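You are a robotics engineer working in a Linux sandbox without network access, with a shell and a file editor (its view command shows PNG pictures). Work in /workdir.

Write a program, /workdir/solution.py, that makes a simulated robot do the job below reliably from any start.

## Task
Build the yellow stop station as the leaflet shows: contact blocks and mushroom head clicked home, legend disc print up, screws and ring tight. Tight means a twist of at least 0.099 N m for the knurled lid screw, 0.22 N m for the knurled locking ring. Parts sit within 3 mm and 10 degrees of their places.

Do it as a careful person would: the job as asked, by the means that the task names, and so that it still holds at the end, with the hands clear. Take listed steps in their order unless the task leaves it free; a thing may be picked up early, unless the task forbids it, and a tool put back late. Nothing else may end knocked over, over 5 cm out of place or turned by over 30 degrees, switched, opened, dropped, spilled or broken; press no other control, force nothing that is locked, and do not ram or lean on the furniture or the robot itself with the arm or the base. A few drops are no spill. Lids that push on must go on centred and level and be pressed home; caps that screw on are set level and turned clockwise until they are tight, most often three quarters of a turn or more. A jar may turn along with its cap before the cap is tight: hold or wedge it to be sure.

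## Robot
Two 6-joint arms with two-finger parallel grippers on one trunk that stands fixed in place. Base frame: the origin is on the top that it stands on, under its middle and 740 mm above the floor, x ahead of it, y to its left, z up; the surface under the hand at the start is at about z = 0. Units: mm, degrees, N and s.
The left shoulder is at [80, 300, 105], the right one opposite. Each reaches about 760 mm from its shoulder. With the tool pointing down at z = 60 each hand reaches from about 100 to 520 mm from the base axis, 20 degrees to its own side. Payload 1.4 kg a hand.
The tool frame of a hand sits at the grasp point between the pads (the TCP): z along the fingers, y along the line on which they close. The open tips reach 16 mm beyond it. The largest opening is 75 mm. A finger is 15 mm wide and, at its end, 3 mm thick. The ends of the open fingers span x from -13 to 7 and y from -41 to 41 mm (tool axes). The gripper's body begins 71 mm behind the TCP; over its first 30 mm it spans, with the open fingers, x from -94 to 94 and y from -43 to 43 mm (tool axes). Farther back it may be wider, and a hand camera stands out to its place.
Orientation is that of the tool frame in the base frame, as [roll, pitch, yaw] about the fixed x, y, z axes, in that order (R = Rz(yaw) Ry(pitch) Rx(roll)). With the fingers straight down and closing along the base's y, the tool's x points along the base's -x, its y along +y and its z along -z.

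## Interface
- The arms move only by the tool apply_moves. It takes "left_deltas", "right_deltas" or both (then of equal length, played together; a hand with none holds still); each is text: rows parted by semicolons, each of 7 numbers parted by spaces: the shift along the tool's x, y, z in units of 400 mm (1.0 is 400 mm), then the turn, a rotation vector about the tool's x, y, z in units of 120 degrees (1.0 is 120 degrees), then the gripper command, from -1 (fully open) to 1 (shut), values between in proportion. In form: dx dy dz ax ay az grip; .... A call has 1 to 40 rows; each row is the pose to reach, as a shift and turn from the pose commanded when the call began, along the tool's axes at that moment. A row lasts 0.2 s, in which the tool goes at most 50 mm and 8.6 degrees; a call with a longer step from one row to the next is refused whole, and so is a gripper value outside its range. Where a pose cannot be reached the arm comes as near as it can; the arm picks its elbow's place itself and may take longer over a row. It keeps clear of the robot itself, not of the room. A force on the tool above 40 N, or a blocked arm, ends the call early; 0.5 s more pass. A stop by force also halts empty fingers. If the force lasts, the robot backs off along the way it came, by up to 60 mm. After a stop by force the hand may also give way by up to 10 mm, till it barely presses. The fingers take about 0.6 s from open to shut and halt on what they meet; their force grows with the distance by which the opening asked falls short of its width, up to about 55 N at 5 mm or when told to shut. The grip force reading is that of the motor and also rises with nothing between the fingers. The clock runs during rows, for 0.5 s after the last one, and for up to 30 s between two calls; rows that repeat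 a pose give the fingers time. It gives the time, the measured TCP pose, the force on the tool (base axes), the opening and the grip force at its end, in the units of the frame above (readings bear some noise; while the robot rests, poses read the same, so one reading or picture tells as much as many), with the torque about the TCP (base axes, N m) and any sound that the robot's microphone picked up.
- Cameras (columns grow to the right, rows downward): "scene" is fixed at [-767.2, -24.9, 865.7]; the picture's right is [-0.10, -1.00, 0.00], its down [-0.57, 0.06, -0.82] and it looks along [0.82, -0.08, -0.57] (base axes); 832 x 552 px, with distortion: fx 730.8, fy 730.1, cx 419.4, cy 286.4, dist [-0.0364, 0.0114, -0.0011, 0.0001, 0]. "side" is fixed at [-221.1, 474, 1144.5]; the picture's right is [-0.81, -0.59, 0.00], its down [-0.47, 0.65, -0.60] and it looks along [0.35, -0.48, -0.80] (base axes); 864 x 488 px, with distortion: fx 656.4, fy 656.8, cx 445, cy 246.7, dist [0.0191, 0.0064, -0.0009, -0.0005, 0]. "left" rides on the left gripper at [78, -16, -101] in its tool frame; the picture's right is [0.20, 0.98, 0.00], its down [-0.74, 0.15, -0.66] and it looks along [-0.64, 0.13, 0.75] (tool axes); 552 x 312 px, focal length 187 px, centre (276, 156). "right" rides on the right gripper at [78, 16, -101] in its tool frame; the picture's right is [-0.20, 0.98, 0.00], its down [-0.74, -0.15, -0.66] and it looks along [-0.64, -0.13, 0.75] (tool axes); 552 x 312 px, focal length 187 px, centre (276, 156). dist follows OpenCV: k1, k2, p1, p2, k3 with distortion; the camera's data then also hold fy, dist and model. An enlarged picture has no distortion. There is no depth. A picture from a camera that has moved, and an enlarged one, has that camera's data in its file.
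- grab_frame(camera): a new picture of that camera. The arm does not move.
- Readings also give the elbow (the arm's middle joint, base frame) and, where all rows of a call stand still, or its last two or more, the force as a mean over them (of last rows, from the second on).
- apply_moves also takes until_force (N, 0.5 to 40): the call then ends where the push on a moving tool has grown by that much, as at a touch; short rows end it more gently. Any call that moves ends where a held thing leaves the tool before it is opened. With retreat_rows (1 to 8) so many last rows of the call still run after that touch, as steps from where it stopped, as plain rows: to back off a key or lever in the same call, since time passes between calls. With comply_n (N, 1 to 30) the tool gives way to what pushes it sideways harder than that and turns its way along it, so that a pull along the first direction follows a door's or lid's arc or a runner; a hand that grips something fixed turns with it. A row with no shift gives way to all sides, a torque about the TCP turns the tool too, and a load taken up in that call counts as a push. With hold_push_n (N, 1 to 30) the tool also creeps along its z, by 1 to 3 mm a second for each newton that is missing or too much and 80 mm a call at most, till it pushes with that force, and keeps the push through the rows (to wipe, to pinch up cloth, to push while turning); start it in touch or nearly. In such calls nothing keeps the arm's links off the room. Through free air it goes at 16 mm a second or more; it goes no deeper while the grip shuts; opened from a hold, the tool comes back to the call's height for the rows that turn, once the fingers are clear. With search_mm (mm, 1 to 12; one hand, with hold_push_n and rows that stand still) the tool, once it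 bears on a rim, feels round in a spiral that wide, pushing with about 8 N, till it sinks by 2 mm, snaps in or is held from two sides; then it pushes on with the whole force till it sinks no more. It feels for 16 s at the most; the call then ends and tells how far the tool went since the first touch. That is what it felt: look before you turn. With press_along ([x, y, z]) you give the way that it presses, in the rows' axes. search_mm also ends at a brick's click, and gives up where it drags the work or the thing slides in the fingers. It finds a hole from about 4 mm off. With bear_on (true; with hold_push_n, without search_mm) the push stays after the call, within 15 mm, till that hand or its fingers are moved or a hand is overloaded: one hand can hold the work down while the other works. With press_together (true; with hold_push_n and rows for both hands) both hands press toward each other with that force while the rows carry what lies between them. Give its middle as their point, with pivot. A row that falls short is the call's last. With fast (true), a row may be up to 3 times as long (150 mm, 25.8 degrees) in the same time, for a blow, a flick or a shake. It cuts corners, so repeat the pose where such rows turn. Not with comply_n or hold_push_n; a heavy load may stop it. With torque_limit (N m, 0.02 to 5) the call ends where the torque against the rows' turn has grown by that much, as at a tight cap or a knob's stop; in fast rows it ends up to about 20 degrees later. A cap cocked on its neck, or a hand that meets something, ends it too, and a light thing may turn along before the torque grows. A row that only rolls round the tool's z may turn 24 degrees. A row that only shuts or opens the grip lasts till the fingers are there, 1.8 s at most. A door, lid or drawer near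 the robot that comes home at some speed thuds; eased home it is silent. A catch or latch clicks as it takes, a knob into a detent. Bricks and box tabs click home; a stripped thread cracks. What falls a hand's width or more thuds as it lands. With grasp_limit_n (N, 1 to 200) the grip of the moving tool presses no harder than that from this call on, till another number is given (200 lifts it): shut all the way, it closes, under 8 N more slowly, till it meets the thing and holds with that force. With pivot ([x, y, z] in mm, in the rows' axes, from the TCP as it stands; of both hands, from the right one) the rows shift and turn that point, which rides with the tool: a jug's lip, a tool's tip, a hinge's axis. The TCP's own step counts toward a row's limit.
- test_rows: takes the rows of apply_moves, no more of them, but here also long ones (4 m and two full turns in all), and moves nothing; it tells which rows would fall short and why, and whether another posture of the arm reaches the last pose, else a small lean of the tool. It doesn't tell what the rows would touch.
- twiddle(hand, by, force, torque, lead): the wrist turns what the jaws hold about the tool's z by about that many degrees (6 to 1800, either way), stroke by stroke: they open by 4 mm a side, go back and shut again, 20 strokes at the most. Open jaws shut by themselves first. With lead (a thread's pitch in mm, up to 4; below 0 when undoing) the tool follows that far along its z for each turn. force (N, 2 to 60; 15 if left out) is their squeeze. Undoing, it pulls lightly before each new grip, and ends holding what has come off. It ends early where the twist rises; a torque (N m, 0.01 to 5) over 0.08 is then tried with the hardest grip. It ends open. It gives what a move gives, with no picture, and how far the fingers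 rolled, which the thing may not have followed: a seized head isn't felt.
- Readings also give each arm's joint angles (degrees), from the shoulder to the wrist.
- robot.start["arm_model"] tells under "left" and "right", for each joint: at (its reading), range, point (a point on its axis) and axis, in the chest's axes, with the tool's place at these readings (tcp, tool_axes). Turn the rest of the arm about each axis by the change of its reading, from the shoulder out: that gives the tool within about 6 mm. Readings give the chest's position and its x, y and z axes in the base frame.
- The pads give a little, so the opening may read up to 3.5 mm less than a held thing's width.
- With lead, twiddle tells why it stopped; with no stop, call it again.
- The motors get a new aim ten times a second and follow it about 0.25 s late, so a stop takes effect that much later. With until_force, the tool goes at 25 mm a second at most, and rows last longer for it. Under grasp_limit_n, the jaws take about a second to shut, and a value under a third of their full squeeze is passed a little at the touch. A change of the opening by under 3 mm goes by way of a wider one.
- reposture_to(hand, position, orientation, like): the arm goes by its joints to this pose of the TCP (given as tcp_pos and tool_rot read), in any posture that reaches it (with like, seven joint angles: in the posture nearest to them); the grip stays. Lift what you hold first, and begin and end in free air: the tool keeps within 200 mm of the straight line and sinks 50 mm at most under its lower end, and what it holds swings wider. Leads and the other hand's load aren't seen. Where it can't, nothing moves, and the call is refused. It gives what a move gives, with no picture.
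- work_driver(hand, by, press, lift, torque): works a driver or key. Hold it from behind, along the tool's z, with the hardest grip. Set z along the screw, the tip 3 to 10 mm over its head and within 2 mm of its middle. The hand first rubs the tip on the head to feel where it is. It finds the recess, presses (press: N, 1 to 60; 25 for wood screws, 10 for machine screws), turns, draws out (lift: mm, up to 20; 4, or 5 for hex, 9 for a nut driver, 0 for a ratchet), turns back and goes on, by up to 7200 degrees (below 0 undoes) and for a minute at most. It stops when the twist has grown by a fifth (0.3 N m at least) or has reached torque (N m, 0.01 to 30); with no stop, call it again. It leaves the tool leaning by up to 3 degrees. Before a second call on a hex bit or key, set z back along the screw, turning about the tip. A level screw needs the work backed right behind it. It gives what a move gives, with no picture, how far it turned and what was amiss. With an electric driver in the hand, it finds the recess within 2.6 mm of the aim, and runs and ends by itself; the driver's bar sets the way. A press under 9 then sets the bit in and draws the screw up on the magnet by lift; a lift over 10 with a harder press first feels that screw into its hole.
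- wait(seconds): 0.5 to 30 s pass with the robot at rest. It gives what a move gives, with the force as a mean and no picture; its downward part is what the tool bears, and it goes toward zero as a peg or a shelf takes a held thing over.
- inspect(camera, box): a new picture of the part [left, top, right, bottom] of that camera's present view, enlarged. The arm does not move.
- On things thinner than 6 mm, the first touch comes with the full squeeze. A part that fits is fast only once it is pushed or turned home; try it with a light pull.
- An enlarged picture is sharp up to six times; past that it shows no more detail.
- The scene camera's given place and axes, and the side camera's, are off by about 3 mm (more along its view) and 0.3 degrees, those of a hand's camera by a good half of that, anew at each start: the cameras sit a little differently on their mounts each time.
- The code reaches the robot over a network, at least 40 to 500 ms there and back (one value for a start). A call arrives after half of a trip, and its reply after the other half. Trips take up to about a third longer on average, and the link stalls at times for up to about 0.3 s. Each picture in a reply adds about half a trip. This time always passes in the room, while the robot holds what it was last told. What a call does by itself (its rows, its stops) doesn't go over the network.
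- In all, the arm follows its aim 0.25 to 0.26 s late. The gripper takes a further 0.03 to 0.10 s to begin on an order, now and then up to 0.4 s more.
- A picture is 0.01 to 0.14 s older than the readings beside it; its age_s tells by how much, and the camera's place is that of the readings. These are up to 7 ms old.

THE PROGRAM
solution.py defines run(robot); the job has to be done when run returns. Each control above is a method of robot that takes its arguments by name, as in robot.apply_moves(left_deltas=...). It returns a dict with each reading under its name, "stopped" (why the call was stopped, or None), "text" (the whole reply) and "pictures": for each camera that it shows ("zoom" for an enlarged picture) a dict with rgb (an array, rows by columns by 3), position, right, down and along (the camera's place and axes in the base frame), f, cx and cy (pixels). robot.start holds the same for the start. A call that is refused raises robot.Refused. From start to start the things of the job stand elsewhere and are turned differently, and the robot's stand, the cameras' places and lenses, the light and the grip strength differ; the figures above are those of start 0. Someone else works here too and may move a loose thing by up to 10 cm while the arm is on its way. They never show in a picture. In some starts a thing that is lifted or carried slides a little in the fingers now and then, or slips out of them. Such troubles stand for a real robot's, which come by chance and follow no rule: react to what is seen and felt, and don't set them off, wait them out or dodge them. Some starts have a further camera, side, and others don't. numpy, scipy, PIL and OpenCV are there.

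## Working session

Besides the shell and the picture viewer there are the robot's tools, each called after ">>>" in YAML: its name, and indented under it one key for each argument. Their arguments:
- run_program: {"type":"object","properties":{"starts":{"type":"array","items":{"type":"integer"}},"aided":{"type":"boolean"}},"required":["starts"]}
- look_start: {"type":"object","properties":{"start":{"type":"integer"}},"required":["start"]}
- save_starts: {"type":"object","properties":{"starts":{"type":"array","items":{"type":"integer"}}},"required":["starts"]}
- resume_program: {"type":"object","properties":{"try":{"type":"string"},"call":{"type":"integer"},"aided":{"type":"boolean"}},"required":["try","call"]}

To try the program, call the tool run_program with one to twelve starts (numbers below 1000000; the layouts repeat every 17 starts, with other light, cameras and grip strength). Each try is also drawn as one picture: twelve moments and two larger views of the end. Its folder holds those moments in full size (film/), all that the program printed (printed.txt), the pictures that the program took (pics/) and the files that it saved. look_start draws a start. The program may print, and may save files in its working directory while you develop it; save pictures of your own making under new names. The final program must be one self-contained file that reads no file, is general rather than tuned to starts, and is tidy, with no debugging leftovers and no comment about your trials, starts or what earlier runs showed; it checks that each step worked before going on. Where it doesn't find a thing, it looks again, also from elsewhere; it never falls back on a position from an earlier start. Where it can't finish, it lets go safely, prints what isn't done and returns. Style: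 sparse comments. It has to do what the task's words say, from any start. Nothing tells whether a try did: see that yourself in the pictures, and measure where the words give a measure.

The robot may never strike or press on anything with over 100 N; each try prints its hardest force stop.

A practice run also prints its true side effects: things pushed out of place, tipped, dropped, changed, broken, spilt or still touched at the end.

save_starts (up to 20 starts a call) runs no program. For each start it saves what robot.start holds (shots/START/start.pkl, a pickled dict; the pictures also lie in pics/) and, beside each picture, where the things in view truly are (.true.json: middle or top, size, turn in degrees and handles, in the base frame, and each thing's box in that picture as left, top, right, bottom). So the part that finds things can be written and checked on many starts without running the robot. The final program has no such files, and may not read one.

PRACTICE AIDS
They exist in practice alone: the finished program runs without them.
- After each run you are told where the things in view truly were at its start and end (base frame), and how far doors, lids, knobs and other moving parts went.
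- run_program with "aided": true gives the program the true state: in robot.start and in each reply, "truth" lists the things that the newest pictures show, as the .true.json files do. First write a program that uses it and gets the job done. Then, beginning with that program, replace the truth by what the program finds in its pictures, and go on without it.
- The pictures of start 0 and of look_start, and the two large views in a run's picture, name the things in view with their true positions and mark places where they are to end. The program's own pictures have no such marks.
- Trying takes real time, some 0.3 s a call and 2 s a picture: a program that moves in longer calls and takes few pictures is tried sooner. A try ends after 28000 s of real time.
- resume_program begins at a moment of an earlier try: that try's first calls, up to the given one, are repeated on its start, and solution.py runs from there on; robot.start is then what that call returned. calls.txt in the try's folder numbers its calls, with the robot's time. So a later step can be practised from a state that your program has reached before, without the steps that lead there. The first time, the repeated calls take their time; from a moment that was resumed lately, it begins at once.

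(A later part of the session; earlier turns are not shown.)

View /tmp/m.png

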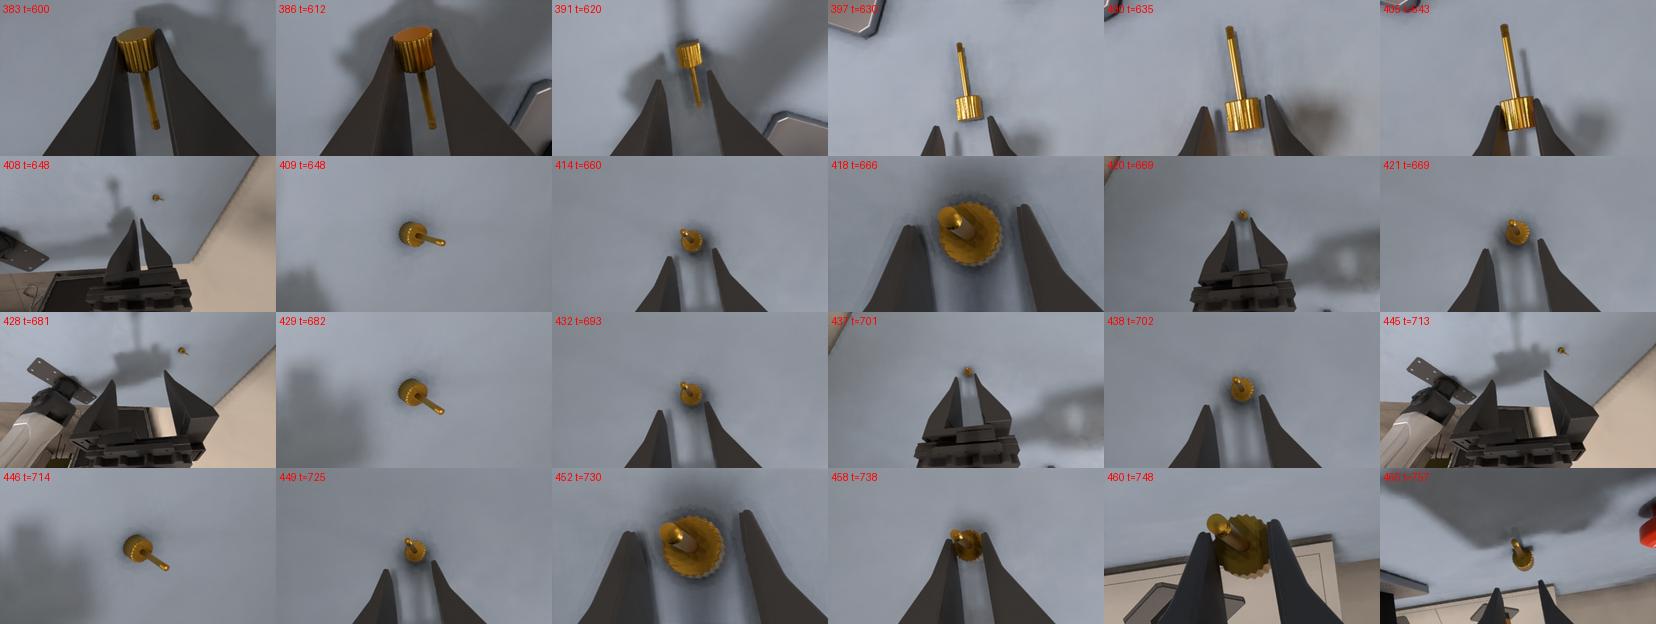

